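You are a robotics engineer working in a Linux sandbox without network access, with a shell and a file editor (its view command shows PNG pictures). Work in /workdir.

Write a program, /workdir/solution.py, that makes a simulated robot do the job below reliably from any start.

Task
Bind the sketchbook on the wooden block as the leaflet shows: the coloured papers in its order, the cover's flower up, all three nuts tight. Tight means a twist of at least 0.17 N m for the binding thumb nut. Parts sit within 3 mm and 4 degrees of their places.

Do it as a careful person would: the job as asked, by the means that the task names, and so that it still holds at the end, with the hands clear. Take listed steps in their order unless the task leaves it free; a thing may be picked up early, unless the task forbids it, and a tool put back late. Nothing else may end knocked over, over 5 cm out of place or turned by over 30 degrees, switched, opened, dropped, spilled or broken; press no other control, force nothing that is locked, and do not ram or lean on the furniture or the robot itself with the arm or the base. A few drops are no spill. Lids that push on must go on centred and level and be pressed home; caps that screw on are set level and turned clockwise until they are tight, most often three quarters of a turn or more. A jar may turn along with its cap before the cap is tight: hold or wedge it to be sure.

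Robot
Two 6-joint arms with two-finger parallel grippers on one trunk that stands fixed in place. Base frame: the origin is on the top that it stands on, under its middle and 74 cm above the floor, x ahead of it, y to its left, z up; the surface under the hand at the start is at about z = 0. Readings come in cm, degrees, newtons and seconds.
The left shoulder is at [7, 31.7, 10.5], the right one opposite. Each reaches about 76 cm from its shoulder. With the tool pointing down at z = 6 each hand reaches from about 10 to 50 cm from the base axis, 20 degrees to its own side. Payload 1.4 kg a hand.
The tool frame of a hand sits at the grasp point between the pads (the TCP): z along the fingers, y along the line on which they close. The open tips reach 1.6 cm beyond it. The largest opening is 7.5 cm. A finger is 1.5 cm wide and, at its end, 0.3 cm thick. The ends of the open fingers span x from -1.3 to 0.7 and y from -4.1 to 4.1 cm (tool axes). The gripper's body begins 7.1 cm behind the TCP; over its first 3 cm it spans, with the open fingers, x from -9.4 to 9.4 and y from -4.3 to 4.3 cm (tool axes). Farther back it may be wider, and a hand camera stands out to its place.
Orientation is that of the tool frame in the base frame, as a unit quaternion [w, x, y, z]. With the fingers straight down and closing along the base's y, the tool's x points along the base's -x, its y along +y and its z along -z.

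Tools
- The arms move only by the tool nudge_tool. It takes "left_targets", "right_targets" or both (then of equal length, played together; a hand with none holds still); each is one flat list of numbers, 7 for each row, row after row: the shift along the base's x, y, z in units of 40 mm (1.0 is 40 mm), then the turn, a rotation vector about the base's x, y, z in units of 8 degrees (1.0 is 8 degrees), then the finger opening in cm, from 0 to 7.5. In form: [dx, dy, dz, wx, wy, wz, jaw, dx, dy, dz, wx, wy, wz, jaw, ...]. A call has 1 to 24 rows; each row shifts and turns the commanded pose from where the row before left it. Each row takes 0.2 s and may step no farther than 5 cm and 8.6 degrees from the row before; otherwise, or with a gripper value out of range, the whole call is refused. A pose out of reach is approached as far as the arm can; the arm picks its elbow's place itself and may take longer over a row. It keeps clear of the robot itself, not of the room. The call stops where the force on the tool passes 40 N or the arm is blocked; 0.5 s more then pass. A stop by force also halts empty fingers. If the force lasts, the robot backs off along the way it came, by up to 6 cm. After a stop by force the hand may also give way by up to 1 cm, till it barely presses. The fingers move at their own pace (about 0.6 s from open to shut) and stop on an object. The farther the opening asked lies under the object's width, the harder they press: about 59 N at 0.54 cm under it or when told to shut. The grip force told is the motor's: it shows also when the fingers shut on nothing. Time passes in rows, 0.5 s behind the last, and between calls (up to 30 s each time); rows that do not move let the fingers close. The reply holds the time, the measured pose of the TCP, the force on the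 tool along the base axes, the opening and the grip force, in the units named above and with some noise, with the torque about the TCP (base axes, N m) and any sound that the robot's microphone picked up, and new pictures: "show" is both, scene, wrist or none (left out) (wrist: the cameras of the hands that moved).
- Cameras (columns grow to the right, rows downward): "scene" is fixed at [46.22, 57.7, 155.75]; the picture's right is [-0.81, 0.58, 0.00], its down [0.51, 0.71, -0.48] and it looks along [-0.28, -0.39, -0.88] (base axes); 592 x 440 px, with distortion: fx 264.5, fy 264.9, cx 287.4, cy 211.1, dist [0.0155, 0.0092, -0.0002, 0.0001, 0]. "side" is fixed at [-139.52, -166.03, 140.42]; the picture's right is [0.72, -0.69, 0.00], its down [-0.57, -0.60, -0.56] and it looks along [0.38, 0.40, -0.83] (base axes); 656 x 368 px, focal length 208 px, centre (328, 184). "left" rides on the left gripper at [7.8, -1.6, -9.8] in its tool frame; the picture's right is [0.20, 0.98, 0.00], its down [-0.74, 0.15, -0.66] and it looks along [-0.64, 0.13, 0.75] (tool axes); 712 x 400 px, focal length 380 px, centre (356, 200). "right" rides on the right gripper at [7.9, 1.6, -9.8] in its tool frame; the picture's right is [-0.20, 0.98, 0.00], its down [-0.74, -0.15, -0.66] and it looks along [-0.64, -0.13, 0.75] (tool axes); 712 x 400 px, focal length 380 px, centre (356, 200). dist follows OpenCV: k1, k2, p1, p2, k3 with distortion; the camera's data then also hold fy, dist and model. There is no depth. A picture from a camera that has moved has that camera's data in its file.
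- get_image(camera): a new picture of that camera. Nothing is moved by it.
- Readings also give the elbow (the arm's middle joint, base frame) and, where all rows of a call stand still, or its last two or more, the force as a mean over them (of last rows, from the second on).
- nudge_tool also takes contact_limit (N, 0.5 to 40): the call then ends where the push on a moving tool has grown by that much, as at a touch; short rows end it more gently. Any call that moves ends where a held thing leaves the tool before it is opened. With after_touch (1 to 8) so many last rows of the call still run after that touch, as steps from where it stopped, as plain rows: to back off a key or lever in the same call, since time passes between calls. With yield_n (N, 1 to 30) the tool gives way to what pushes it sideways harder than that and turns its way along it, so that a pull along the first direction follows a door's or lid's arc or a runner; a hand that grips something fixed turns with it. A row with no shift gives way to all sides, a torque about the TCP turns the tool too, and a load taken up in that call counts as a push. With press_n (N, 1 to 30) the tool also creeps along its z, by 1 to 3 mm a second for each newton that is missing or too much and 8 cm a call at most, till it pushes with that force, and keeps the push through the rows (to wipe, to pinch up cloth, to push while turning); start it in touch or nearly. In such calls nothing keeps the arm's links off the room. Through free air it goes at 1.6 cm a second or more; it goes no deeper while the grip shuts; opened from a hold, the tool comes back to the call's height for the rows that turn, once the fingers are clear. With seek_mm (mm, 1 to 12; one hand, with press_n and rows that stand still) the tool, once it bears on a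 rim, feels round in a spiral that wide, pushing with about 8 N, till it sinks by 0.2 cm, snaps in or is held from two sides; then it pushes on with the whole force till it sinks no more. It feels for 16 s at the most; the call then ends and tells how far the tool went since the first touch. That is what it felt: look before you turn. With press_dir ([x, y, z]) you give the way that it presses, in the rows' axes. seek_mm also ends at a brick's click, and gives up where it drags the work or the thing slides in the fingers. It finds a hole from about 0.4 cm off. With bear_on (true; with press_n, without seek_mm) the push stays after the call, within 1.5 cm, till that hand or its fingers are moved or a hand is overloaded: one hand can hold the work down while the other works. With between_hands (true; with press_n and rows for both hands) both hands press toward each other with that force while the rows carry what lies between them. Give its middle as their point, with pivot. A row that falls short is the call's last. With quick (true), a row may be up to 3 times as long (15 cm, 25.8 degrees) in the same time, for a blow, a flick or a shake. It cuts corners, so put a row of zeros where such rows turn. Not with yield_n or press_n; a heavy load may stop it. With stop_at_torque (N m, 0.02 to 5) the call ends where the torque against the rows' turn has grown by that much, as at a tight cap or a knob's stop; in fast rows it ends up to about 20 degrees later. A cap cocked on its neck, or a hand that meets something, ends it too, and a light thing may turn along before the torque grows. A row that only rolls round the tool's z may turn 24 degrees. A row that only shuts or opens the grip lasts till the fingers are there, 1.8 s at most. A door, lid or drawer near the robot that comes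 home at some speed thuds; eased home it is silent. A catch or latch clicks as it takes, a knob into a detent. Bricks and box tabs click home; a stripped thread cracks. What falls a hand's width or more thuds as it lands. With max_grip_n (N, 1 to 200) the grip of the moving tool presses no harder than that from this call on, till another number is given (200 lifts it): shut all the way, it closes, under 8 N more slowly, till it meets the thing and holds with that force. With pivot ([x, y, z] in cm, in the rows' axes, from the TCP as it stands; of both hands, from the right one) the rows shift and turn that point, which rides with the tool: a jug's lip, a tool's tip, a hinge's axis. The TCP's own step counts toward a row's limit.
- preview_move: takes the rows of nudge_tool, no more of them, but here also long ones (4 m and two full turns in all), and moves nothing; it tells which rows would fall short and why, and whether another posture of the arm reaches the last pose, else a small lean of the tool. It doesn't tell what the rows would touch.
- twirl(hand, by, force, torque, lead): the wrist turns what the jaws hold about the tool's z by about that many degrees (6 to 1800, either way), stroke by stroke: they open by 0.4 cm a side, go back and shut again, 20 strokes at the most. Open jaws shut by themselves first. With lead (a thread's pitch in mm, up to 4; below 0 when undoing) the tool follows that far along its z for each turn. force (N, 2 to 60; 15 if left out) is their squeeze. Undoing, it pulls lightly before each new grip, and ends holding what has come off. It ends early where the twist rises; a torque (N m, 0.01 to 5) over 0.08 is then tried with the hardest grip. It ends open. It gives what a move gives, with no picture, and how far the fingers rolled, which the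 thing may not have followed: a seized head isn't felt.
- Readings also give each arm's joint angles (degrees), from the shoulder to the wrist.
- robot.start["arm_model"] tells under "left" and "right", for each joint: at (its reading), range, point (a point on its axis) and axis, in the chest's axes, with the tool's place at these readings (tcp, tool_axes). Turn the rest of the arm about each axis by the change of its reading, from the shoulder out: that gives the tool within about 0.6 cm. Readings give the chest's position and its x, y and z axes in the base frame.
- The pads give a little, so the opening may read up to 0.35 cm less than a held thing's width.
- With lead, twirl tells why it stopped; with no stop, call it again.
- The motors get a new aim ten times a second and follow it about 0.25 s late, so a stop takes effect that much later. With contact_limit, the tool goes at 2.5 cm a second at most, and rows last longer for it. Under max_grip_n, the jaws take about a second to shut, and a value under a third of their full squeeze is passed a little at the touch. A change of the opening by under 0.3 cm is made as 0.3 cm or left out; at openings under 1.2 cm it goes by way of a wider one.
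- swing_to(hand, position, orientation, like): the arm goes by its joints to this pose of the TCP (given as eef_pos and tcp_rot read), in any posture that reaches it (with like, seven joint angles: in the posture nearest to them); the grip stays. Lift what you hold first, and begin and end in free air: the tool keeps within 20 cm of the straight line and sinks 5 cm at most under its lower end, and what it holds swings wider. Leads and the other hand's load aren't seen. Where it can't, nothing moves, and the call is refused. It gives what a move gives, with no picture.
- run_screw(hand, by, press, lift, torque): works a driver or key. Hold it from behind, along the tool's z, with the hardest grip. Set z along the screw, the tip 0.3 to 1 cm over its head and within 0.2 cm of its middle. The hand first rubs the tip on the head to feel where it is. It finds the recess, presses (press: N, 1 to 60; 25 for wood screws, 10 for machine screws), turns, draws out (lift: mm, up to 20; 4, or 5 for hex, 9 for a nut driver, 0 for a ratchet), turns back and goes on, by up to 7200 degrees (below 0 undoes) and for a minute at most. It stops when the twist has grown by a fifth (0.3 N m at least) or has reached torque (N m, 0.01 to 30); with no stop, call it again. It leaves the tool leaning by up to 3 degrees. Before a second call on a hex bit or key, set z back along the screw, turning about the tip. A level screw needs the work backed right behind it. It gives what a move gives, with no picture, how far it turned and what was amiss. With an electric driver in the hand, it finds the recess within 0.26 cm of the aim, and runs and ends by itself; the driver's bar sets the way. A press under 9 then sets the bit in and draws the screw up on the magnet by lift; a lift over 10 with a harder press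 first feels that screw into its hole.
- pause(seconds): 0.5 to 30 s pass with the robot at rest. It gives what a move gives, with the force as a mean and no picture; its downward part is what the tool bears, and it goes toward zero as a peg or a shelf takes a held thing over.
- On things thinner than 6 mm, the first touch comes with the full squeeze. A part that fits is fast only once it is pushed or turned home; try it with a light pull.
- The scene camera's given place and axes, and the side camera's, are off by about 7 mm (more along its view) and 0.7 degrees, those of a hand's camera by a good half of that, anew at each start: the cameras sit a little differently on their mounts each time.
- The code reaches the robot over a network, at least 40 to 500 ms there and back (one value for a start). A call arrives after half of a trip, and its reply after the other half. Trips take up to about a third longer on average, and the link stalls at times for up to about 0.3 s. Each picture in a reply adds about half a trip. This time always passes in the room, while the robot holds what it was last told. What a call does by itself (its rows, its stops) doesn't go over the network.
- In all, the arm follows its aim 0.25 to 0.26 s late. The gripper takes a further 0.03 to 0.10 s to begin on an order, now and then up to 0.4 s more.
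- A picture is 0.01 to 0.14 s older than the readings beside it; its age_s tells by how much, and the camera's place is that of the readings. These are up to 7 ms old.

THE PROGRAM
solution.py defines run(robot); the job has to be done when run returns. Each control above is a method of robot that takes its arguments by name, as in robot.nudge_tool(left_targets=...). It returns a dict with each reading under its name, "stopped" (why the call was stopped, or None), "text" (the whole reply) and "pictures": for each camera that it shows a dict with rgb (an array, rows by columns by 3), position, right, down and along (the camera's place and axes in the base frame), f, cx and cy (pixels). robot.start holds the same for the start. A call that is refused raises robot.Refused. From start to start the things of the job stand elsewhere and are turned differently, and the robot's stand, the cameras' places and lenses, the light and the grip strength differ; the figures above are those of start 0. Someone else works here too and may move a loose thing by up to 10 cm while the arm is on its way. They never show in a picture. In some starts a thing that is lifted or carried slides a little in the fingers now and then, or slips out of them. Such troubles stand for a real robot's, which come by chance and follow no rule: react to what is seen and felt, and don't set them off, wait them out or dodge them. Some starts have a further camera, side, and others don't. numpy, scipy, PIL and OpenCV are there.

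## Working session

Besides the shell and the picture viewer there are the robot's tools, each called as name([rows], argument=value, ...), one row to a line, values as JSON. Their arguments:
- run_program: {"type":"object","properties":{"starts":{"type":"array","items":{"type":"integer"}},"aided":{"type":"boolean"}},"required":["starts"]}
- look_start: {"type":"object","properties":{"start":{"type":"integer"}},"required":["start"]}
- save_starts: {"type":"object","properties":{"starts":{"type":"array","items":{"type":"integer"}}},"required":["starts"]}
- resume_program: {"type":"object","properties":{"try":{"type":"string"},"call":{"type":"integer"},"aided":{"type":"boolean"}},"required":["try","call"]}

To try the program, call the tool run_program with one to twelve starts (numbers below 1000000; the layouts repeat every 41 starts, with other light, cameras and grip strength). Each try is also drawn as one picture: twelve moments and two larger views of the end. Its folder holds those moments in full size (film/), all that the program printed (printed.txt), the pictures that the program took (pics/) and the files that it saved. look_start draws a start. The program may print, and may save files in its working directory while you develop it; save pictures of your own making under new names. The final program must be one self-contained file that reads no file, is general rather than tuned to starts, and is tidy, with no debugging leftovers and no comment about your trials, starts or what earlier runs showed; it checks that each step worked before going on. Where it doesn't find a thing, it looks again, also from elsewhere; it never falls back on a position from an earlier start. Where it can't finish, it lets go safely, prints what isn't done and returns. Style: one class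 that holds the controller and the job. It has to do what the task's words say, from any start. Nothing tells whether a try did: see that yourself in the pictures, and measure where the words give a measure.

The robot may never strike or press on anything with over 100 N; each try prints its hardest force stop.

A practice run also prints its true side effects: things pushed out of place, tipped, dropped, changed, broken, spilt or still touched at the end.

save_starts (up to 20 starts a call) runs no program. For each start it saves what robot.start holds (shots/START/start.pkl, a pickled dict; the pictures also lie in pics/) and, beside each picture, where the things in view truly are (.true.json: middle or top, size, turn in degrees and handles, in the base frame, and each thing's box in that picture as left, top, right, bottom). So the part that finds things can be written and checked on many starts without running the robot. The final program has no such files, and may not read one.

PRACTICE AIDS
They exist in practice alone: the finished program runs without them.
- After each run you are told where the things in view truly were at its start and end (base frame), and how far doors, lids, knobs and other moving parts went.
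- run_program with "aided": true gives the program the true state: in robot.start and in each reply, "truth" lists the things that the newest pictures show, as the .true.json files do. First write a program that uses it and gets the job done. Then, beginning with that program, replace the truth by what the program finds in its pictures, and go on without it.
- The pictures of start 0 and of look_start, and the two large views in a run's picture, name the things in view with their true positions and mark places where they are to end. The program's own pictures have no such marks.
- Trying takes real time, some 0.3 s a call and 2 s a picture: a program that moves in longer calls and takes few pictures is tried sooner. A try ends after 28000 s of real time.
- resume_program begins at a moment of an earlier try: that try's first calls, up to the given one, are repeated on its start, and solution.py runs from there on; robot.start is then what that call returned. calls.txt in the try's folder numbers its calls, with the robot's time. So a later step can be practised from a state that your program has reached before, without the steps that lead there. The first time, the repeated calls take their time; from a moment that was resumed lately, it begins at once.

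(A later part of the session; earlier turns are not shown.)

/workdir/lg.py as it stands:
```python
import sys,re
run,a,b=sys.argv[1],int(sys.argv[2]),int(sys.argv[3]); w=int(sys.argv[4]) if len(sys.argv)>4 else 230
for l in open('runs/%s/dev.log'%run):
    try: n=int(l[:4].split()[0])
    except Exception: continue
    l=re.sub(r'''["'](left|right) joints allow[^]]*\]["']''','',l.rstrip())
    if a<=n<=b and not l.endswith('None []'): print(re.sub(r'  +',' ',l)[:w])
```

run_program(starts=[106,107,108,109,110,111,112,113,114,115,116,117], aided=true)

```text
start 106: the program ran to its end; ended at 1765 s after 966 calls; force stops 0; side effects: none; picture: runs/025_start106/film.png
truly, at the start (base frame, cm): post bar middle [22.9, 32.8, 3.5], turned 156.0 degrees; back cover middle [32.8, 8.5, 6.8], turned 90.0 degrees; white paper block middle [36.8, 59.5, 6.8], turned 90.0 degrees; yellow paper block middle [40.8, 8.5, 6.8], turned 90.0 degrees; pink paper block middle [40.8, 59.5, 6.8], turned 90.0 degrees; blue paper block middle [28.8, 8.5, 6.8], turned 90.0 degrees; green paper block middle [32.8, 59.5, 6.8], turned 90.0 degrees; brown paper block middle [36.8, 8.5, 6.8], turned 90.0 degrees; front cover middle [28.8, 59.5, 6.8], turned 90.0 degrees; spine strip middle [20.5, 7.0, 2.2], turned -90.0 degrees; binding thumb nut middle [32.3, 47.6, 1.5], turned -142.0 degrees; binding thumb nut middle [14.3, 42.5, 1.1], turned -153.0 degrees; binding thumb nut middle [25.1, 39.6, 1.5], turned -23.0 degrees; yellow t-shirt middle [38.7, -21.0, 2.2], its own corners (two of the hem, then the upper outer ends) [[33.7, -23.3, 0.3], [39.1, -20.4, 0.2], [41.9, -27.2, 0.1], [34.3, -9.5, 0.1]], the middle of its top edge [43.2, -17.5, 0.2], 22%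 lying open; bookbinding board middle [30.0, 34.0, 2.0], turned -90.0 degrees; binding block middle [36.0, 34.0, 3.4], turned -90.0 degrees
truly, at the end (base frame, cm): post bar middle [38.7, 33.9, 8.1], turned 89.0 degrees; back cover middle [33.9, 33.9, 6.1], turned 89.0 degrees; white paper block middle [33.9, 33.9, 6.4], turned -91.0 degrees; yellow paper block middle [33.9, 33.9, 6.9], turned 89.0 degrees; pink paper block middle [33.9, 33.9, 7.4], turned -91.0 degrees; blue paper block middle [33.9, 33.9, 7.8], turned 89.0 degrees; green paper block middle [33.9, 33.9, 8.3], turned -91.0 degrees; brown paper block middle [33.9, 33.9, 8.8], turned 89.0 degrees; front cover middle [33.9, 33.9, 9.2], turned -91.0 degrees; spine strip middle [38.7, 33.9, 9.6], turned 89.0 degrees; binding thumb nut middle [38.8, 33.9, 10.4], turned -1.0 degrees; binding thumb nut middle [38.7, 28.7, 10.4], turned 99.0 degrees; binding thumb nut middle [38.8, 39.1, 10.4], turned -55.0 degrees; yellow t-shirt middle [38.7, -21.0, 2.2], its own corners (two of the hem, then the upper outer ends) [[33.7, -23.3, 0.3], [39.1, -20.4, 0.2], [41.9, -27.2, 0.1], [34.3, -9.5, 0.1]], the middle of its top edge [43.2, -17.5, 0.2], 22% lying open; bookbinding board middle [30.0, 34.0, 2.0], turned -90.0 degrees; binding block middle [36.0, 33.9, 3.4], turned -90.0 degrees
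Trouble: the nut 2 was not where it had been.
Trouble: the right arm fell short.
Trouble: the right arm fell short.
Trouble: the right arm fell short.
Trouble: the right arm fell short.

start 107: the program ran to its end; ended at 319 s after 195 calls; force stops 0; side effects: none; picture: runs/025_start107/film.png
truly, at the start (base frame, cm): post bar middle [26.1, 66.3, 3.5], turned 41.0 degrees; back cover middle [37.8, 8.5, 6.8], turned 90.0 degrees; white paper block middle [41.8, 59.5, 6.8], turned 90.0 degrees; yellow paper block middle [45.8, 8.5, 6.8], turned 90.0 degrees; pink paper block middle [45.8, 59.5, 6.8], turned 90.0 degrees; blue paper block middle [33.8, 8.5, 6.8], turned 90.0 degrees; green paper block middle [37.8, 59.5, 6.8], turned 90.0 degrees; brown paper block middle [41.8, 8.5, 6.8], turned 90.0 degrees; front cover middle [33.8, 59.5, 6.8], turned 90.0 degrees; spine strip middle [25.5, 7.0, 2.2], turned -90.0 degrees; binding thumb nut middle [30.9, 39.5, 1.5], turned 57.0 degrees; binding thumb nut middle [21.1, 39.8, 1.5], turned 35.0 degrees; binding thumb nut middle [26.8, 35.0, 1.5], turned 34.0 degrees; yellow t-shirt middle [43.7, -21.0, 2.2], its own corners (two of the hem, then the upper outer ends) [[38.7, -23.3, 0.3], [44.1, -20.4, 0.2], [46.9, -27.2, 0.1], [39.3, -9.5, 0.1]], the middle of its top edge [48.2, -17.5, 0.2], 22% lying open; bookbinding board middle [35.0, 34.0, 2.0], turned -90.0 degrees; binding block middle [41.0, 34.0, 3.4], turned -90.0 degrees
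truly, at the end (base frame, cm): post bar middle [43.6, 33.9, 8.0], turned -90.0 degrees; back cover middle [38.8, 33.8, 6.1], turned 91.0 degrees; white paper block middle [38.8, 33.8, 6.5], turned -89.0 degrees; yellow paper block middle [45.8, 8.5, 6.8], turned 90.0 degrees; pink paper block middle [45.8, 59.5, 6.8], turned 90.0 degrees; blue paper block middle [33.8, 8.5, 6.8], turned 90.0 degrees; green paper block middle [37.8, 59.5, 6.8], turned 90.0 degrees; brown paper block middle [41.8, 8.5, 6.8], turned 90.0 degrees; front cover middle [33.8, 59.5, 6.8], turned 90.0 degrees; spine strip middle [25.5, 7.0, 2.2], turned -90.0 degrees; binding thumb nut middle [24.1, 52.0, 1.5], turned 74.0 degrees; binding thumb nut middle [21.1, 39.8, 1.5], turned 34.0 degrees; binding thumb nut middle [26.8, 35.0, 1.5], turned 34.0 degrees; yellow t-shirt middle [43.7, -21.0, 2.2], its own corners (two of the hem, then the upper outer ends) [[38.7, -23.3, 0.3], [44.1, -20.4, 0.2], [46.9, -27.2, 0.1], [39.3, -9.5, 0.1]], the middle of its top edge [48.2, -17.5, 0.2], 22% lying open; bookbinding board middle [35.0, 34.0, 2.0], turned -90.0 degrees; binding block middle [41.0, 34.0, 3.4], turned -90.0 degrees
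Trouble: a pose is out of reach.
Trouble: a pose is out of reach.
Trouble: a pose is out of reach.
Trouble: a pose is out of reach.
Trouble: a pose is out of reach.
Trouble: a pose is out of reach.
Stopped, as a pose is out of reach. Not done: yellow paper, pink paper, blue paper, green paper, brown paper, front cover, spine strip, nut 1, running down nut 1, nut 2, running down nut 2, nut 3, running down nut 3, tightening nut 1, tightening nut 2, tightening nut 3.

start 108: the program ran to its end; ended at 1783 s after 964 calls; force stops 0; side effects: none; picture: runs/025_start108/film.png
truly, at the start (base frame, cm): post bar middle [20.3, 64.9, 3.5], turned 158.0 degrees; back cover middle [37.8, 8.5, 6.8], turned 90.0 degrees; white paper block middle [41.8, 59.5, 6.8], turned 90.0 degrees; yellow paper block middle [45.8, 8.5, 6.8], turned 90.0 degrees; pink paper block middle [45.8, 59.5, 6.8], turned 90.0 degrees; blue paper block middle [33.8, 8.5, 6.8], turned 90.0 degrees; green paper block middle [37.8, 59.5, 6.8], turned 90.0 degrees; brown paper block middle [41.8, 8.5, 6.8], turned 90.0 degrees; front cover middle [33.8, 59.5, 6.8], turned 90.0 degrees; spine strip middle [25.5, 7.0, 2.2], turned -90.0 degrees; binding thumb nut middle [25.1, 55.7, 1.5], turned 115.0 degrees; binding thumb nut middle [22.9, 39.7, 1.5], turned 100.0 degrees; yellow t-shirt middle [43.7, -21.0, 2.2], its own corners (two of the hem, then the upper outer ends) [[38.7, -23.3, 0.3], [44.1, -20.4, 0.2], [46.9, -27.2, 0.1], [39.3, -9.5, 0.1]], the middle of its top edge [48.2, -17.5, 0.2], 22% lying open; bookbinding board middle [35.0, 34.0, 2.0], turned -90.0 degrees; binding block middle [41.0, 34.0, 3.4], turned -90.0 degrees
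truly, at the end (base frame, cm): post bar middle [43.7, 33.9, 8.1], turned 89.0 degrees; white paper block middle [38.9, 33.9, 6.4], turned -90.0 degrees; yellow paper block middle [38.9, 33.9, 6.9], turned 90.0 degrees; pink paper block middle [38.9, 33.9, 7.4], turned -90.0 degrees; blue paper block middle [38.9, 33.9, 7.9], turned 89.0 degrees; green paper block middle [38.9, 34.0, 8.3], turned -91.0 degrees; front cover middle [38.9, 34.0, 9.2], turned -91.0 degrees; spine strip middle [43.8, 34.0, 9.6], turned 89.0 degrees; binding thumb nut middle [43.8, 33.9, 10.4], turned -93.0 degrees; binding thumb nut middle [43.7, 28.7, 10.4], turned -86.0 degrees; yellow t-shirt middle [43.7, -21.0, 2.2], its own corners (two of the hem, then the upper outer ends) [[38.7, -23.3, 0.3], [44.1, -20.4, 0.2], [46.9, -27.2, 0.1], [39.3, -9.5, 0.1]], the middle of its top edge [48.2, -17.5, 0.2], 22% lying open; bookbinding board middle [35.0, 34.0, 2.0], turned -90.0 degrees; binding block middle [41.0, 33.9, 3.4], turned -90.0 degrees

start 109: the program ran to its end; ended at 1719 s after 900 calls; force stops 0; side effects: none; picture: runs/025_start109/film.png
truly, at the start (base frame, cm): post bar middle [22.0, 67.6, 3.5], turned -13.0 degrees; back cover middle [37.8, 8.5, 6.8], turned 90.0 degrees; white paper block middle [41.8, 59.5, 6.8], turned 90.0 degrees; yellow paper block middle [45.8, 8.5, 6.8], turned 90.0 degrees; pink paper block middle [45.8, 59.5, 6.8], turned 90.0 degrees; blue paper block middle [33.8, 8.5, 6.8], turned 90.0 degrees; green paper block middle [37.8, 59.5, 6.8], turned 90.0 degrees; brown paper block middle [41.8, 8.5, 6.8], turned 90.0 degrees; front cover middle [33.8, 59.5, 6.8], turned 90.0 degrees; spine strip middle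 [25.5, 7.0, 2.2], turned -90.0 degrees; yellow t-shirt middle [43.7, -21.0, 2.2], its own corners (two of the hem, then the upper outer ends) [[38.7, -23.3, 0.3], [44.1, -20.4, 0.2], [46.9, -27.2, 0.1], [39.3, -9.5, 0.1]], the middle of its top edge [48.2, -17.5, 0.2], 22% lying open; bookbinding board middle [35.0, 34.0, 2.0], turned -90.0 degrees; binding block middle [41.0, 34.0, 3.4], turned -90.0 degrees
truly, at the end (base frame, cm): post bar middle [43.7, 33.9, 8.1], turned -91.0 degrees; back cover middle [38.9, 33.9, 6.1], turned 90.0 degrees; blue paper block middle [38.9, 34.0, 7.8], turned 89.0 degrees; green paper block middle [38.9, 34.0, 8.3], turned -91.0 degrees; brown paper block middle [39.0, 34.0, 8.8], turned 89.0 degrees; front cover middle [38.9, 34.0, 9.2], turned -91.0 degrees; spine strip middle [43.7, 34.0, 9.6], turned 89.0 degrees; binding thumb nut middle [43.7, 28.7, 10.4], turned 128.0 degrees; binding thumb nut middle [43.7, 33.9, 10.4], turned -47.0 degrees; binding thumb nut middle [43.8, 39.1, 10.4], turned 162.0 degrees; yellow t-shirt middle [43.7, -21.0, 2.2], its own corners (two of the hem, then the upper outer ends) [[38.7, -23.3, 0.3], [44.1, -20.4, 0.2], [46.9, -27.2, 0.1], [39.3, -9.5, 0.1]], the middle of its top edge [48.2, -17.5, 0.2], 22% lying open; bookbinding board middle [35.0, 34.0, 2.0], turned -90.0 degrees; binding block middle [41.0, 34.0, 3.4], turned -90.0 degrees

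start 110: the program ran to its end; ended at 923 s after 466 calls; force stops 0; side effects: leaves brown is still touched; picture: runs/025_start110/film.png
truly, at the start (base frame, cm): post bar middle [16.5, 53.0, 3.5], turned -63.0 degrees; back cover middle [32.8, 13.5, 6.8], turned 90.0 degrees; white paper block middle [36.8, 64.5, 6.8], turned 90.0 degrees; yellow paper block middle [40.8, 13.5, 6.8], turned 90.0 degrees; pink paper block middle [40.8, 64.5, 6.8], turned 90.0 degrees; blue paper block middle [28.8, 13.5, 6.8], turned 90.0 degrees; brown paper block middle [36.8, 13.5, 6.8], turned 90.0 degrees; front cover middle [28.8, 64.5, 6.8], turned 90.0 degrees; spine strip middle [20.5, 12.0, 2.2], turned -90.0 degrees; binding thumb nut middle [15.9, 65.3, 1.5], turned -36.0 degrees; yellow t-shirt middle [38.7, -16.0, 2.2], its own corners (two of the hem, then the upper outer ends) [[33.7, -18.3, 0.3], [39.1, -15.4, 0.2], [41.9, -22.2, 0.1], [34.3, -4.5, 0.1]], the middle of its top edge [43.2, -12.5, 0.2], 22% lying open; bookbinding board middle [30.0, 39.0, 2.0], turned -90.0 degrees; binding block middle [36.0, 39.0, 3.4], turned -90.0 degrees
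truly, at the end (base frame, cm): post bar middle [31.0, 36.3, 8.4], turned -76.0 degrees; back cover middle [28.1, 36.0, 4.8], turned 98.0 degrees; white paper block middle [27.7, 35.9, 5.0], turned -82.0 degrees; yellow paper block middle [27.3, 35.8, 5.3], turned 98.0 degrees; pink paper block middle [26.8, 35.7, 5.6], turned -82.0 degrees; blue paper block middle [26.4, 35.5, 5.9], turned 98.0 degrees; green paper block middle [37.2, 37.6, 7.5], turned -74.0 degrees; brown paper block middle [41.1, 17.0, 26.8], turned 103.0 degrees; front cover middle [28.8, 64.5, 6.8], turned 90.0 degrees; spine strip middle [20.5, 12.0, 2.2], turned -90.0 degrees; binding thumb nut middle [32.3, 51.5, 1.5], turned -71.0 degrees; binding block middle [36.0, 39.0, 3.4], turned -90.0 degrees; bookbinding leaflet middle [56.7, 36.9, 13.3], turned -91.0 degrees; bookbinding board middle [30.0, 39.0, 2.0], turned -90.0 degrees; yellow t-shirt middle [38.7, -16.0, 2.2], its own corners (two of the hem, then the upper outer ends) [[33.7, -18.3, 0.3], [39.1, -15.4, 0.2], [41.9, -22.2, 0.1], [34.3, -4.5, 0.1]], the middle of its top edge [43.2, -12.5, 0.2], 22% lying open
Trouble: the right arm fell short.
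Trouble: the right arm fell short.
Trouble: the right arm fell short.
Trouble: the right arm fell short.
Trouble: the right arm fell short.
Trouble: the green paper did not slip into its place.
Trouble: the right arm fell short.
Trouble: the bar is not seen where it should be.
Trouble: the bar is not seen where it should be.
Traceback (most recent call last):
  File "/workdir/job.py", line 1626, in thread_sheet
    self.watch_posts()
    ~~~~~~~~~~~~~~~~^^
  File "/workdir/job.py", line 1404, in watch_posts
    self.poses["bar"] = self.sight_widely(view, "bar", spread((0.12, 0.12, 0.01), (0.01, 0.01, 0.5)),
                        ~~~~~~~~~~~~~~~~~^^^^^^^^^^^^^^^^^^^^^^^^^^^^^^^^^^^^^^^^^^^^^^^^^^^^^^^^^^^^
  File "/workdir/job.py", line 1388, in sight_widely
    raise self.Failed("the %s is not seen where it should be" % name)
job.Binder.Failed: the bar is not seen where it should be

During handling of the above exception, another exception occurred:

Traceback (most recent call last):
  File "/workdir/devrun.py", line 65, in attempt
    super().attempt(logged); s.mark(getattr(step,'args',[getattr(step,'__name__','')])[0])
    ~~~~~~~~~~~~~~~^^^^^^^^
  File "/workdir/job.py", line 1805, in attempt
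    return step()
  File "/workdir/devrun.py", line 63, in logged
    if s.nt>9: raise Abort('troubles')
               ^^^^^^^^^^^^^^^^^^^^^^^
devrun.Abort: troubles

start 111: the program ran to its end; ended at 834 s after 503 calls; force stops 0; side effects: none; picture: runs/025_start111/film.png
truly, at the start (base frame, cm): post bar middle [26.8, 58.1, 3.5], turned -112.0 degrees; back cover middle [37.8, 8.5, 6.8], turned 90.0 degrees; white paper block middle [41.8, 59.5, 6.8], turned 90.0 degrees; yellow paper block middle [45.8, 8.5, 6.8], turned 90.0 degrees; pink paper block middle [45.8, 59.5, 6.8], turned 90.0 degrees; blue paper block middle [33.8, 8.5, 6.8], turned 90.0 degrees; green paper block middle [37.8, 59.5, 6.8], turned 90.0 degrees; brown paper block middle [41.8, 8.5, 6.8], turned 90.0 degrees; front cover middle [33.8, 59.5, 6.8], turned 90.0 degrees; spine strip middle [25.5, 7.0, 2.2], turned -90.0 degrees; binding thumb nut middle [27.7, 45.5, 1.5], turned -38.0 degrees; yellow t-shirt middle [43.7, -21.0, 2.2], its own corners (two of the hem, then the upper outer ends) [[38.7, -23.3, 0.3], [44.1, -20.4, 0.2], [46.9, -27.2, 0.1], [39.3, -9.5, 0.1]], the middle of its top edge [48.2, -17.5, 0.2], 22% lying open; bookbinding board middle [35.0, 34.0, 2.0], turned -90.0 degrees; binding block middle [41.0, 34.0, 3.4], turned -90.0 degrees
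truly, at the end (base frame, cm): back cover middle [38.9, 33.8, 6.1], turned 91.0 degrees; white paper block middle [38.9, 33.8, 6.4], turned -89.0 degrees; pink paper block middle [38.8, 33.9, 7.4], turned -90.0 degrees; blue paper block middle [38.9, 33.8, 7.9], turned 90.0 degrees; green paper block middle [38.9, 33.8, 8.4], turned -89.0 degrees; front cover middle [38.8, 33.8, 9.3], turned -90.0 degrees; spine strip middle [43.7, 33.9, 9.7], turned 90.0 degrees; binding thumb nut middle [27.7, 45.5, 1.5], turned -38.0 degrees; binding thumb nut middle [13.2, 38.6, 0.6], turned -52.0 degrees; yellow t-shirt middle [43.7, -21.0, 2.2], its own corners (two of the hem, then the upper outer ends) [[38.7, -23.3, 0.3], [44.1, -20.4, 0.2], [46.9, -27.2, 0.1], [39.3, -9.5, 0.1]], the middle of its top edge [48.2, -17.5, 0.2], 22% lying open; bookbinding board middle [35.0, 34.0, 2.0], turned -90.0 degrees; binding block middle [41.0, 34.0, 3.4], turned -90.0 degrees
Trouble: the left arm fell short.
Trouble: the left arm fell short.
Trouble: the left arm fell short.
Trouble: the left arm fell short.
Trouble: the left arm fell short.
Trouble: the left arm fell short.
Stopped, as the left arm fell short. Not done: nut 1, running down nut 1, nut 2, running down nut 2, nut 3, running down nut 3, tightening nut 1, tightening nut 2, tightening nut 3.

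start 112: the program ran to its end; ended at 327 s after 187 calls; force stops 0; side effects: none; picture: runs/025_start112/film.png
truly, at the start (base frame, cm): post bar middle [22.2, 67.9, 3.5], turned 143.0 degrees; back cover middle [37.8, 13.5, 6.8], turned 90.0 degrees; white paper block middle [41.8, 64.5, 6.8], turned 90.0 degrees; yellow paper block middle [45.8, 13.5, 6.8], turned 90.0 degrees; pink paper block middle [45.8, 64.5, 6.8], turned 90.0 degrees; blue paper block middle [33.8, 13.5, 6.8], turned 90.0 degrees; green paper block middle [37.8, 64.5, 6.8], turned 90.0 degrees; brown paper block middle [41.8, 13.5, 6.8], turned 90.0 degrees; front cover middle [33.8, 64.5, 6.8], turned 90.0 degrees; spine strip middle [25.5, 12.0, 2.2], turned -90.0 degrees; binding thumb nut middle [21.3, 52.0, 1.5], turned -170.0 degrees; binding thumb nut middle [18.7, 33.4, 0.6], turned -105.0 degrees; yellow t-shirt middle [43.7, -16.0, 2.2], its own corners (two of the hem, then the upper outer ends) [[38.7, -18.3, 0.3], [44.1, -15.4, 0.2], [46.9, -22.2, 0.1], [39.3, -4.5, 0.1]], the middle of its top edge [48.2, -12.5, 0.2], 22% lying open; bookbinding board middle [35.0, 39.0, 2.0], turned -90.0 degrees; binding block middle [41.0, 39.0, 3.4], turned -90.0 degrees
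truly, at the end (base frame, cm): post bar middle [43.7, 38.9, 8.0], turned 90.0 degrees; back cover middle [38.9, 38.8, 6.1], turned 91.0 degrees; white paper block middle [38.8, 38.8, 6.5], turned -89.0 degrees; yellow paper block middle [45.8, 13.5, 6.8], turned 90.0 degrees; pink paper block middle [45.8, 64.5, 6.8], turned 90.0 degrees; blue paper block middle [33.8, 13.5, 6.8], turned 90.0 degrees; green paper block middle [37.8, 64.5, 6.8], turned 90.0 degrees; brown paper block middle [41.8, 13.5, 6.8], turned 90.0 degrees; front cover middle [33.8, 64.5, 6.8], turned 90.0 degrees; spine strip middle [25.5, 12.0, 2.2], turned -90.0 degrees; binding thumb nut middle [23.9, 35.9, 1.5], turned -77.0 degrees; yellow t-shirt middle [43.7, -16.0, 2.2], its own corners (two of the hem, then the upper outer ends) [[38.7, -18.3, 0.3], [44.1, -15.4, 0.2], [46.9, -22.2, 0.1], [39.3, -4.5, 0.1]], the middle of its top edge [48.2, -12.5, 0.2], 22% lying open; bookbinding board middle [35.0, 39.0, 2.0], turned -90.0 degrees; binding block middle [41.0, 39.0, 3.4], turned -90.0 degrees
Trouble: a pose is out of reach.
Trouble: a pose is out of reach.
Trouble: a pose is out of reach.
Trouble: a pose is out of reach.
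Trouble: a pose is out of reach.
Trouble: a pose is out of reach.
Stopped, as a pose is out of reach. Not done: yellow paper, pink paper, blue paper, green paper, brown paper, front cover, spine strip, nut 1, running down nut 1, nut 2, running down nut 2, nut 3, running down nut 3, tightening nut 1, tightening nut 2, tightening nut 3.

start 113: the program ran to its end; ended at 1720 s after 907 calls; force stops 0; side effects: none; picture: runs/025_start113/film.png
truly, at the start (base frame, cm): post bar middle [26.6, 41.6, 3.5], turned -35.0 degrees; back cover middle [37.8, 8.5, 6.8], turned 90.0 degrees; white paper block middle [41.8, 59.5, 6.8], turned 90.0 degrees; pink paper block middle [45.8, 59.5, 6.8], turned 90.0 degrees; blue paper block middle [33.8, 8.5, 6.8], turned 90.0 degrees; green paper block middle [37.8, 59.5, 6.8], turned 90.0 degrees; brown paper block middle [41.8, 8.5, 6.8], turned 90.0 degrees; front cover middle [33.8, 59.5, 6.8], turned 90.0 degrees; spine strip middle [25.5, 7.0, 2.2], turned -90.0 degrees; binding thumb nut middle [44.7, 49.0, 1.5], turned 164.0 degrees; binding thumb nut middle [19.0, 32.6, 0.8], turned -66.0 degrees; binding thumb nut middle [37.4, 46.8, 1.5], turned -72.0 degrees; yellow t-shirt middle [43.7, -21.0, 2.2], its own corners (two of the hem, then the upper outer ends) [[38.7, -23.3, 0.3], [44.1, -20.4, 0.2], [46.9, -27.2, 0.1], [39.3, -9.5, 0.1]], the middle of its top edge [48.2, -17.5, 0.2], 22% lying open; bookbinding board middle [35.0, 34.0, 2.0], turned -90.0 degrees; binding block middle [41.0, 34.0, 3.4], turned -90.0 degrees
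truly, at the end (base frame, cm): post bar middle [43.7, 33.9, 8.1], turned -91.0 degrees; white paper block middle [38.9, 34.0, 6.4], turned -90.0 degrees; pink paper block middle [38.9, 34.0, 7.4], turned -90.0 degrees; green paper block middle [38.8, 34.0, 8.3], turned -91.0 degrees; front cover middle [38.9, 34.0, 9.2], turned -90.0 degrees; spine strip middle [43.7, 34.0, 9.6], turned 89.0 degrees; binding thumb nut middle [43.7, 28.7, 10.4], turned -46.0 degrees; binding thumb nut middle [43.7, 33.9, 10.4], turned -1.0 degrees; yellow t-shirt middle [43.7, -21.0, 2.2], its own corners (two of the hem, then the upper outer ends) [[38.7, -23.3, 0.3], [44.1, -20.4, 0.2], [46.9, -27.2, 0.1], [39.3, -9.5, 0.1]], the middle of its top edge [48.2, -17.5, 0.2], 22% lying open; bookbinding board middle [35.0, 34.0, 2.0], turned -90.0 degrees; binding block middle [41.0, 34.0, 3.4], turned -90.0 degrees

start 114: the program ran to its end; ended at 1981 s after 940 calls; force stops 0; side effects: none; picture: runs/025_start114/film.png
truly, at the start (base frame, cm): post bar middle [22.4, 68.7, 3.5], turned 4.0 degrees; back cover middle [37.8, 8.5, 6.8], turned 90.0 degrees; white paper block middle [41.8, 59.5, 6.8], turned 90.0 degrees; pink paper block middle [45.8, 59.5, 6.8], turned 90.0 degrees; blue paper block middle [33.8, 8.5, 6.8], turned 90.0 degrees; green paper block middle [37.8, 59.5, 6.8], turned 90.0 degrees; brown paper block middle [41.8, 8.5, 6.8], turned 90.0 degrees; front cover middle [33.8, 59.5, 6.8], turned 90.0 degrees; spine strip middle [25.5, 7.0, 2.2], turned -90.0 degrees; binding thumb nut middle [27.0, 41.9, 1.5], turned -158.0 degrees; yellow t-shirt middle [43.7, -21.0, 2.2], its own corners (two of the hem, then the upper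 outer ends) [[38.7, -23.3, 0.3], [44.1, -20.4, 0.2], [46.9, -27.2, 0.1], [39.3, -9.5, 0.1]], the middle of its top edge [48.2, -17.5, 0.2], 22% lying open; bookbinding board middle [35.0, 34.0, 2.0], turned -90.0 degrees; binding block middle [41.0, 34.0, 3.4], turned -90.0 degrees
truly, at the end (base frame, cm): post bar middle [43.7, 33.9, 8.1], turned -91.0 degrees; front cover middle [39.0, 34.0, 9.2], turned -91.0 degrees; spine strip middle [43.8, 34.0, 9.6], turned 89.0 degrees; binding thumb nut middle [43.8, 33.9, 10.4], turned 91.0 degrees; binding thumb nut middle [43.7, 28.7, 10.4], turned -7.0 degrees; bookbinding board middle [35.0, 34.0, 2.0], turned -90.0 degrees; yellow t-shirt middle [43.7, -21.0, 2.2], its own corners (two of the hem, then the upper outer ends) [[38.7, -23.3, 0.3], [44.1, -20.4, 0.2], [46.9, -27.2, 0.1], [39.3, -9.5, 0.1]], the middle of its top edge [48.2, -17.5, 0.2], 22% lying open; binding block middle [41.0, 33.9, 3.4], turned -90.0 degrees
Trouble: the bar did not slip into its place.
Trouble: the nut 1 slipped out of the left hand.

start 115: the program ran to its end; ended at 1750 s after 951 calls; force stops 0; side effects: none; picture: runs/025_start115/film.png
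truly, at the start (base frame, cm): post bar middle [20.7, 64.7, 3.5], turned -16.0 degrees; back cover middle [37.8, 8.5, 6.8], turned 90.0 degrees; white paper block middle [41.8, 59.5, 6.8], turned 90.0 degrees; yellow paper block middle [45.8, 8.5, 6.8], turned 90.0 degrees; pink paper block middle [45.8, 59.5, 6.8], turned 90.0 degrees; blue paper block middle [33.8, 8.5, 6.8], turned 90.0 degrees; green paper block middle [37.8, 59.5, 6.8], turned 90.0 degrees; brown paper block middle [41.8, 8.5, 6.8], turned 90.0 degrees; front cover middle [33.8, 59.5, 6.8], turned 90.0 degrees; spine strip middle [25.5, 7.0, 2.2], turned -90.0 degrees; yellow t-shirt middle [43.7, -21.0, 2.2], its own corners (two of the hem, then the upper outer ends) [[38.7, -23.3, 0.3], [44.1, -20.4, 0.2], [46.9, -27.2, 0.1], [39.3, -9.5, 0.1]], the middle of its top edge [48.2, -17.5, 0.2], 22% lying open; bookbinding board middle [35.0, 34.0, 2.0], turned -90.0 degrees; binding block middle [41.0, 34.0, 3.4], turned -90.0 degrees
truly, at the end (base frame, cm): front cover middle [39.0, 33.9, 9.3], turned -91.0 degrees; yellow t-shirt middle [43.7, -21.0, 2.2], its own corners (two of the hem, then the upper outer ends) [[38.7, -23.3, 0.3], [44.1, -20.4, 0.2], [46.9, -27.2, 0.1], [39.3, -9.5, 0.1]], the middle of its top edge [48.2, -17.5, 0.2], 22% lying open; bookbinding board middle [35.0, 34.0, 2.0], turned -90.0 degrees; binding block middle [41.0, 34.0, 3.4], turned -90.0 degrees
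Trouble: the bar slipped out of the left hand.
Trouble: the left arm was stopped: stopped in row 5 (left hand): the held thing left the tool; the commanded pose is now the measured one.
Trouble: the nut 2 slipped out of the left hand.
Trouble: the nut 3 was not found.
Trouble: the nut 3 was not found.
Trouble: there is no way to grasp the nut 3.
Trouble: the nut 3 was not found.
Trouble: the nut 3 was not found.
Trouble: the nut 3 was not found.
Stopped, as the nut 3 was not found. Not done: nut 3, running down nut 3, tightening nut 1, tightening nut 2, tightening nut 3.

start 116: the program ran to its end; ended at 1612 s after 899 calls; force stops 0; side effects: none; picture: runs/025_start116/film.png
truly, at the start (base frame, cm): post bar middle [21.0, 57.1, 3.5], turned 68.0 degrees; back cover middle [37.8, 8.5, 6.8], turned 90.0 degrees; white paper block middle [41.8, 59.5, 6.8], turned 90.0 degrees; yellow paper block middle [45.8, 8.5, 6.8], turned 90.0 degrees; pink paper block middle [45.8, 59.5, 6.8], turned 90.0 degrees; blue paper block middle [33.8, 8.5, 6.8], turned 90.0 degrees; green paper block middle [37.8, 59.5, 6.8], turned 90.0 degrees; brown paper block middle [41.8, 8.5, 6.8], turned 90.0 degrees; front cover middle [33.8, 59.5, 6.8], turned 90.0 degrees; spine strip middle [25.5, 7.0, 2.2], turned -90.0 degrees; binding thumb nut middle [31.0, 43.7, 1.5], turned -4.0 degrees; yellow t-shirt middle [43.7, -21.0, 2.2], its own corners (two of the hem, then the upper outer ends) [[38.7, -23.3, 0.3], [44.1, -20.4, 0.2], [46.9, -27.2, 0.1], [39.3, -9.5, 0.1]], the middle of its top edge [48.2, -17.5, 0.2], 22% lying open; bookbinding board middle [35.0, 34.0, 2.0], turned -90.0 degrees; binding block middle [41.0, 34.0, 3.4], turned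 -90.0 degrees
truly, at the end (base frame, cm): post bar middle [43.7, 33.9, 8.1], turned -91.0 degrees; back cover middle [38.9, 33.8, 6.1], turned 90.0 degrees; white paper block middle [38.9, 33.9, 6.4], turned -91.0 degrees; yellow paper block middle [38.9, 33.9, 6.9], turned 90.0 degrees; pink paper block middle [38.9, 33.9, 7.4], turned -90.0 degrees; blue paper block middle [38.9, 33.9, 7.8], turned 90.0 degrees; green paper block middle [38.9, 33.9, 8.3], turned -91.0 degrees; brown paper block middle [39.0, 33.9, 8.8], turned 89.0 degrees; front cover middle [39.0, 33.9, 9.2], turned -91.0 degrees; spine strip middle [43.8, 33.9, 9.6], turned 89.0 degrees; binding thumb nut middle [43.8, 39.1, 10.4], turned -167.0 degrees; binding thumb nut middle [43.8, 33.9, 10.4], turned 90.0 degrees; binding thumb nut middle [43.7, 28.7, 10.4], turned 151.0 degrees; yellow t-shirt middle [43.7, -21.0, 2.2], its own corners (two of the hem, then the upper outer ends) [[38.7, -23.3, 0.3], [44.1, -20.4, 0.2], [46.9, -27.2, 0.1], [39.3, -9.5, 0.1]], the middle of its top edge [48.2, -17.5, 0.2], 22% lying open; bookbinding board middle [35.0, 34.0, 2.0], turned -90.0 degrees; binding block middle [41.0, 33.9, 3.4], turned -90.0 degrees

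start 117: the program ran to its end; ended at 1454 s after 696 calls; force stops 0; side effects: none; picture: runs/025_start117/film.png
truly, at the start (base frame, cm): post bar middle [25.5, 43.2, 3.5], turned 98.0 degrees; back cover middle [37.8, 8.5, 6.8], turned 90.0 degrees; white paper block middle [41.8, 59.5, 6.8], turned 90.0 degrees; yellow paper block middle [45.8, 8.5, 6.8], turned 90.0 degrees; pink paper block middle [45.8, 59.5, 6.8], turned 90.0 degrees; blue paper block middle [33.8, 8.5, 6.8], turned 90.0 degrees; green paper block middle [37.8, 59.5, 6.8], turned 90.0 degrees; brown paper block middle [41.8, 8.5, 6.8], turned 90.0 degrees; front cover middle [33.8, 59.5, 6.8], turned 90.0 degrees; spine strip middle [25.5, 7.0, 2.2], turned -90.0 degrees; binding thumb nut middle [25.7, 30.5, 1.5], turned -131.0 degrees; yellow t-shirt middle [43.7, -21.0, 2.2], its own corners (two of the hem, then the upper outer ends) [[38.7, -23.3, 0.3], [44.1, -20.4, 0.2], [46.9, -27.2, 0.1], [39.3, -9.5, 0.1]], the middle of its top edge [48.2, -17.5, 0.2], 22% lying open; bookbinding board middle [35.0, 34.0, 2.0], turned -90.0 degrees; binding block middle [41.0, 34.0, 3.4], turned -90.0 degrees
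truly, at the end (base frame, cm): post bar middle [43.7, 33.9, 8.1], turned 89.0 degrees; back cover middle [38.9, 33.9, 6.1], turned 90.0 degrees; white paper block middle [38.9, 33.9, 6.4], turned -90.0 degrees; yellow paper block middle [38.9, 33.9, 6.9], turned 90.0 degrees; pink paper block middle [38.9, 33.9, 7.4], turned -90.0 degrees; blue paper block middle [38.9, 33.9, 7.9], turned 90.0 degrees; green paper block middle [38.9, 33.9, 8.4], turned -91.0 degrees; brown paper block middle [38.9, 34.0, 8.9], turned 89.0 degrees; front cover middle [38.9, 34.0, 9.3], turned -91.0 degrees; spine strip middle [43.8, 34.0, 9.6], turned 89.0 degrees; binding thumb nut middle [43.7, 33.9, 10.5], turned -33.0 degrees; binding thumb nut middle [43.8, 39.1, 10.5], turned -169.0 degrees; yellow t-shirt middle [43.7, -21.0, 2.2], its own corners (two of the hem, then the upper outer ends) [[38.7, -23.3, 0.3], [44.1, -20.4, 0.2], [46.9, -27.2, 0.1], [39.3, -9.5, 0.1]], the middle of its top edge [48.2, -17.5, 0.2], 22% lying open; bookbinding board middle [35.0, 34.0, 2.0], turned -90.0 degrees; binding block middle [41.0, 34.0, 3.4], turned -90.0 degrees
Trouble: the left arm did not get to its place.
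Trouble: the left arm did not get to its place.
Trouble: the left arm did not get to its place.
Trouble: the left arm did not get to its place.
Trouble: the left arm did not get to its place.
Trouble: the left arm did not get to its place.
Stopped, as the left arm did not get to its place. Not done: nut 3, running down nut 3, tightening nut 1, tightening nut 2, tightening nut 3.
```

```bash
cd /workdir; python3 lg.py 025_start107 176 192 170 | head -24; echo; grep -a -h -B1 -A1 "out of reach," runs/025_start106/dev.log runs/025_start110/dev.log | grep -a -v TROUBLE | sed 's/.*approached as far as the arm can//' | cut -c1-150 | head -40
```

```text
176 sight white paper 0.99 187 at [-2.20 -0.01 12.06 | 0.02 1.87 0.04] d [-0.00 0.00 -0.01 | -0.01 0.01 -0.00] truth [-2.2 0. 11.9] y-90 t2
177 step right [0.05 0.01 -0.72 | -0.03 0.00 -0.03] went [0.06 0.01 -0.73 | -0.13 0.10 -0.00] F[-0. -3. 1.] T[-0.09 0.04 -0.07] w0.43
178 sight white paper 1.00 189 at [-2.20 -0.00 11.31 | -0.09 2.00 0.04] d [-0.05 0.00 -0.00 | 0.02 0.02 0.00] truth [-2.2 0. 11.2] y-90 t2
179 line right [-7.38 -5.38 10.45] err [-0.01 -0.00 0.04 | 0.12 -0.02 -0.02] F[ 0. -2. 1.] T[-0.11 0.05 -0.01] w0.43 room 24
180 sight white paper 0.99 187 at [-2.20 0.02 10.26 | 0.31 1.64 0.05] d [-0.05 0.04 0.01 | 0.20 -0.21 0.04] truth [-2.2 0. 10.1] y-90 t2
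181 line right [-7.29 -5.39 9.28] err [0.02 -0.04 0.03 | 0.04 -0.04 -0.09] F[ 0. 2. -1.] T[-0.1 0.05 -0.01] w0.43 room 24
182 sight white paper 0.98 181 at [-2.21 0.01 9.02 | 0.08 1.69 0.08] d [-0.14 0.06 -0.01 | 0.04 -0.14 0.17] truth [-2.2 0. 8.8] y-90 t2
183 line right [-7.17 -5.43 8.12] err [-0.10 0.08 -0.05 | 0.16 -0.24 0.04] F[-0. -1. 0.] T[-0.02 0.01 0. ] w0.43 room 24
184 sight white paper 0.99 181 at [-2.16 0.06 7.74 | 0.08 1.67 0.05] d [0.04 -0.03 -0.06 | -0.08 0.03 0.01] truth [-2.2 0.1 7.5] y-90 t2
185 jaws right 1.2 F[-1. -1. -1.] T[-0.04 0.01 0.01] w1.22 g 0.1
186 through right 3 err [0.03 0.05 0.31 | 0.91 -0.39 0.18] F[-0. 1. -2.] T[ 0.03 0.01 -0.02] w1.22 g 0.1
186 route right 1 vias to [ 25. -25. 120. 15. 0. 90.] 0.1s
188 sight white paper 0.96 196 at [-2.16 -0.19 6.62 | -0.13 -0.05 0.65] d [-0.06 -0.19 0.17 | -0.13 -0.05 0.65] truth [-2.2 -0.2 6.5] y-89 t0
188 MARK white paper t 309.0
189 jaws left 2.6 F[1. 2. 2.] T[ 0.01 0.04 -0.01] w2.64 g 0.1
189 TROUBLE a pose is out of reach
190 jaws left 2.6 F[1. 1. 2.] T[ 0.02 -0.01 0.01] w2.64 g 0.1
190 TROUBLE a pose is out of reach
191 jaws left 2.6 F[2. 2. 2.] T[-0.02 0.04 -0.02] w2.64 g 0.0
191 TROUBLE a pose is out of reach
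192 jaws left 2.6 F[1. 2. 2.] T[-0.02 -0.01 0.05] w2.64 g 0.1
192 TROUBLE a pose is out of reach

161  jaws right 1.0 F[-1.  0.  0.] T[-0.03  0.    0.03] w1.00 g 0.3
: row 2 (row 2: the arm would meet the other arm; short by 0.5 cm and 3.0 degrees)']
--
224  jaws right 1.2 F[ 1.  1. -1.] T[-0.01  0.    0.03] w1.23 g 0.0
: row 2 (row 2: the arm would meet the other arm; short by 0.6 cm and 3.0 degrees)']
--
276  jaws right 1.2 F[ 0.  1. -0.] T[-0.04 -0.01  0.03] w1.23 g 0.0
: row 2 (row 2: the arm would meet the other arm; short by 0.6 cm and 3.0 degrees)']
--
327  jaws right 1.2 F[-1. -2.  0.] T[0.01 0.03 0.  ] w1.23 g 0.2
: row 2 (row 2: the arm would meet the other arm; short by 0.6 cm and 3.0 degrees)']
--
127  jaws right 1.0 F[-0. -1.  1.] T[-0.02  0.02  0.01] w1.03 g 0.4
: row 2 (row 2: the arm would meet the other arm; short by 0.5 cm and 4.0 degrees)']
--
169  jaws right 1.2 F[ 1. -0.  0.] T[-0.02  0.02  0.04] w1.22 g 0.1
: row 2 (row 2: the arm would meet the other arm; short by 0.4 cm and 3.0 degrees)']
--
221  jaws right 1.2 F[-0.  1. -1.] T[-0.08  0.01 -0.02] w1.22 g 0.3
: row 3 (row 3: the arm would meet the other arm; short by 0.6 cm and 5.0 degrees)']
--
271  jaws right 1.2 F[-1.  0. -0.] T[-0.03 -0.02  0.02] w1.22 g 0.4
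: row 2 (row 2: the arm would meet the other arm; short by 0.3 cm and 3.0 degrees)']
: row 2 (row 2: the arm would meet the other arm; short by 0.5 cm and 0.0 degrees)']
274  step right [0.00 0.00 3.50 | 0.00 0.00 0.00] went [0.04 -0.06 3.32 | -0.14 0.10 0.23] F[-1.  0. -3.] T[0.02 0.04 0.  ] w1.22
--
332  jaws right 1.2 F[ 1. -1.  0.] T[-0.07 -0.02  0.  ] w1.22 g 0.4
: row 3 (row 3: the arm would meet the other arm; short by 0.5 cm and 5.0 degrees)']
: row 3 (row 3: the arm would meet the other arm; short by 0.6 cm and 0.0 degrees)']
335  step right [0.00 0.00 3.50 | 0.00 0.00 0.00] went [-0.07 0.13 3.71 | 0.47 -0.00 0.01] F[ 0. -1. -1.] T[ 0.07 -0.01  0.  ] w1.22
--
428  jaws right 1.2 F[-0.  4.  1.] T[-0.04 -0.02 -0.01] w1.22 g 0.1
: row 3 (row 3: the arm would meet the other arm; short by 0.6 cm and 5.0 degrees)']
: row 3 (row 3: the arm would meet the other arm; short by 0.6 cm and 0.0 degrees)']
431  step right [0.00 0.00 3.50 | 0.00 0.00 0.00] went [-0.07 -0.02 2.91 | -0.80 0.11 0.08] F[ 0. -1. -2.] T[ 0.05  0.05 -0.03] w1.22
```

```bash
cd /workdir && python3 lg.py 025_start111 478 492 220 | sed 's/approached as far as the arm can//'; echo; grep -a -A12 "MARK nut 2" runs/025_start117/dev.log | tail -12 | sed 's/approached as far as the arm can//' | cut -c1-220; grep -a -E "detect|TROUBLE" runs/025_start117/dev.log runs/025_start115/dev.log -h | cut -c1-220
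```

```text
479 locate left 0.82 560 [0.01 -0.07 -0.04 | 0.16 0.02 -0.15]
479 sight nut 1 0.99 71 at [-27.76 4.59 0.45 | -0.07 0.04 -20.00] d [0.04 -0.00 -0.00 | -0.03 0.03 -0.00] truth [-13.3 11.5 1.5] y-38 t0 [-27.8 4.6 0.6] y-52 t0
480 !! nudge_tool None ["left hand out of reach, : row 1 (row 1: the arm would meet the robot's body; short by 0.4 cm and 0.0 degrees)"]
480 TROUBLE the left arm fell short
482 jaws left 4.0 F[ 0. 1. -0.] T[ 0.02 -0.02 0.02] w4.00 g 0.0
482 route left 0 vias to [ 40. -35. 140. 73. -4. 52.] 0.0s
484 locate left 0.88 521 [0.04 -0.08 -0.02 | 0.11 0.09 -0.12]
484 sight nut 1 0.96 69 at [-27.74 4.59 0.45 | -0.08 0.06 -10.00] d [0.02 0.00 0.01 | -0.01 0.02 -0.00] truth [-27.8 4.6 0.6] y-52 t0
485 !! nudge_tool None ["left hand out of reach, : row 1 (row 1: the arm would meet the robot's body; short by 0.6 cm and 0.0 degrees)"]
485 TROUBLE the left arm fell short
487 jaws left 4.0 F[-0. -0. -1.] T[0.04 0. 0.01] w4.00 g 0.1
487 route left 0 vias to [ 40. -35. 140. 73. -4. 52.] 0.0s
488 !! nudge_tool None ["left hand out of reach, : row 2 (row 2: the arm would meet the robot's body; short by 0.3 cm and 0.0 degrees)"]
488 route left 0 vias to [ 40. -35. 140. 73. -4. 52.] 0.0s
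490 locate left 0.89 505 [0.02 -0.07 -0.00 | 0.07 0.05 0.06]
490 sight nut 1 0.97 70 at [-27.74 4.59 0.46 | -0.10 0.06 -10.00] d [0.00 0.00 0.01 | -0.02 -0.00 0.00] truth [-27.8 4.6 0.6] y-52 t0
491 !! nudge_tool None ["left hand out of reach, : row 1 (row 1: the arm would meet the robot's body; short by 0.7 cm and 0.0 degrees)"]
491 TROUBLE the left arm fell short

666  jaws left 4.0 F[2. 1. 1.] T[-0.03  0.    0.01] w3.97 g 0.0
666  route left 0 vias to [ 39. -38. 140.  73.   4. -33.] 0.0s
667   !! nudge_tool None ["left hand out of reach, : row 19 (row 19: the arm would meet the robot's body; short by 0.4 cm and 2.0 degrees)"]
667  route left 0 vias to [ 39. -38. 140.  73.   4. -33.] 0.0s
668   !! nudge_tool None ["left hand out of reach, : row 1 (row 1: the arm would meet the robot's body; short by 0.4 cm and 2.0 degrees)"]
668  route left 0 vias to [ 39. -38. 140.  73.   4. -33.] 0.0s
669   !! nudge_tool None ["left hand out of reach, : row 1 (row 1: the arm would meet the robot's body; short by 0.5 cm and 2.0 degrees)"]
669 TROUBLE the left arm did not get to its place
670  step left [0.00 0.00 3.50 | 0.00 0.00 0.00] went [0.03 0.08 3.53 | 0.28 -0.24 0.32] F[ 0.  0. -1.] T[ 0.01 -0.02  0.02] w3.97
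671  jaws left 4.0 F[-0. -0. -2.] T[-0.02 -0.03  0.01] w3.97 g 0.1
671  route left 0 vias to [ 39. -38. 140.  73.   4. -33.] 0.0s
672   !! nudge_tool None ["left hand out of reach, : row 2 (row 2: the arm would meet the robot's body; short by 1.3 cm and 1.0 degrees)"]
 25 detect 12 11s [('bar', '[-15.52 9.17 1.28 | -0.17 -0.45 7.89]')]  truth [-15.5   9.2   3.5] y98 t0
 25 detect 12 3s [('nut 1', '[-15.33 -3.49 1.52 | 0.00 0.00 0.00]'), ('nut 2', '[-20.62 -34.11 1.48 | 0.00 0.00 0.00]'), ('nut 3', '[-27.11 1.84 0.58 | 0.00 0.00 0.00]')] 
669 TROUBLE the left arm did not get to its place
674 TROUBLE the left arm did not get to its place
679 TROUBLE the left arm did not get to its place
684 TROUBLE the left arm did not get to its place
689 TROUBLE the left arm did not get to its place
694 TROUBLE the left arm did not get to its place
 25 detect 12 11s [('bar', '[-20.34 30.73 1.37 | 0.41 -0.20 74.65]')]  truth [-20.3  30.7   3.5] y-16 t0
 25 detect 12 4s [('nut 1', '[-21.76 -7.29 1.04 | 67.76 13.17 -161.61]'), ('nut 2', None), ('nut 3', None)] 
 52 TROUBLE the bar slipped out of the left hand
 58 detect 2 3s [('bar', '[-20.22 30.76 1.37 | 0.17 -0.17 74.27]')]  truth [-20.2  30.7   3.5] y-16 t0
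633 detect 2 1s [('nut 2', '[10.22 26.74 0.60 | 0.00 0.00 0.00]')]  truth [10.2 26.7  0.6] y61 t0
666 TROUBLE the left arm was stopped: stopped in row 5 (left hand): the held thing left the tool; the commanded pose is now the measured one
667 TROUBLE the nut 2 slipped out of the left hand
673 detect 2 1s [('nut 2', '[-16.77 15.28 1.45 | 0.00 0.00 0.00]')]  truth [-16.8  15.2   1.5] y62 t0
780 detect 2 1s [('nut 3', None)] 
782 detect 3 1s [('nut 3', None)] 
788 detect 5 2s [('nut 3', None)]  truth [ 2.8  5.1 10.5] y-6 t0 [ 2.8 -0.1 10.5] y-49 t0
796 detect 9 2s [('nut 3', None)] 
810 detect 15 4s [('nut 3', None)]  truth [-20.9 -31.1   1.5] y18 t0
810 TROUBLE the nut 3 was not found
817 detect 2 1s [('nut 3', None)] 
819 detect 3 1s [('nut 3', None)]  truth [ 2.8  5.1 10.5] y-6 t0 [ 2.8 -0.1 10.5] y-49 t0
823 detect 5 2s [('nut 3', None)] 
832 detect 9 2s [('nut 3', None)]  truth [ 2.8  5.1 10.5] y-6 t0 [ 2.8 -0.1 10.5] y-49 t0
844 detect 14 4s [('nut 3', None)]  truth [-20.9 -31.1   1.5] y18 t0
844 TROUBLE the nut 3 was not found
850 detect 2 1s [('nut 3', '[9.86 5.57 1.12 | -0.60 42.56 0.31]')] 
850 TROUBLE there is no way to grasp the nut 3
855 detect 2 1s [('nut 3', None)]  truth [ 2.8  5.1 10.5] y-6 t0 [ 2.8 -0.1 10.5] y-49 t0
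857 detect 3 1s [('nut 3', None)]  truth [ 2.8  5.1 10.5] y-6 t0 [ 2.8 -0.1 10.5] y-49 t0
861 detect 5 2s [('nut 3', None)]  truth [ 2.8  5.1 10.5] y-6 t0 [ 2.8 -0.1 10.5] y-49 t0
871 detect 9 3s [('nut 3', None)]  truth [ 2.8  5.1 10.5] y-6 t0 [ 2.8 -0.1 10.5] y-49 t0
882 detect 14 3s [('nut 3', None)] 
882 TROUBLE the nut 3 was not found
888 detect 2 1s [('nut 3', None)]  truth [ 2.8  5.1 10.5] y-6 t0 [ 2.8 -0.1 10.5] y-49 t0
891 detect 3 1s [('nut 3', None)]  truth [ 2.8  5.1 10.5] y-6 t0 [ 2.8 -0.1 10.5] y-49 t0
895 detect 5 2s [('nut 3', None)]  truth [ 2.8  5.1 10.5] y-6 t0 [ 2.8 -0.1 10.5] y-49 t0 [-20.9 -31.1   1.5] y18 t0
904 detect 9 3s [('nut 3', None)]  truth [ 2.8  5.1 10.5] y-6 t0
918 detect 15 4s [('nut 3', None)] 
918 TROUBLE the nut 3 was not found
923 detect 2 1s [('nut 3', None)]  truth [ 2.8  5.1 10.5] y-6 t0 [ 2.8 -0.1 10.5] y-49 t0
925 detect 3 1s [('nut 3', None)]  truth [ 2.8  5.1 10.5] y-6 t0 [ 2.8 -0.1 10.5] y-49 t0
929 detect 5 2s [('nut 3', None)]  truth [ 2.8  5.1 10.5] y-6 t0 [ 2.8 -0.1 10.5] y-49 t0
939 detect 9 3s [('nut 3', None)]  truth [ 2.8  5.1 10.5] y-6 t0 [ 2.8 -0.1 10.5] y-49 t0
950 detect 14 4s [('nut 3', None)] 
950 TROUBLE the nut 3 was not found
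```

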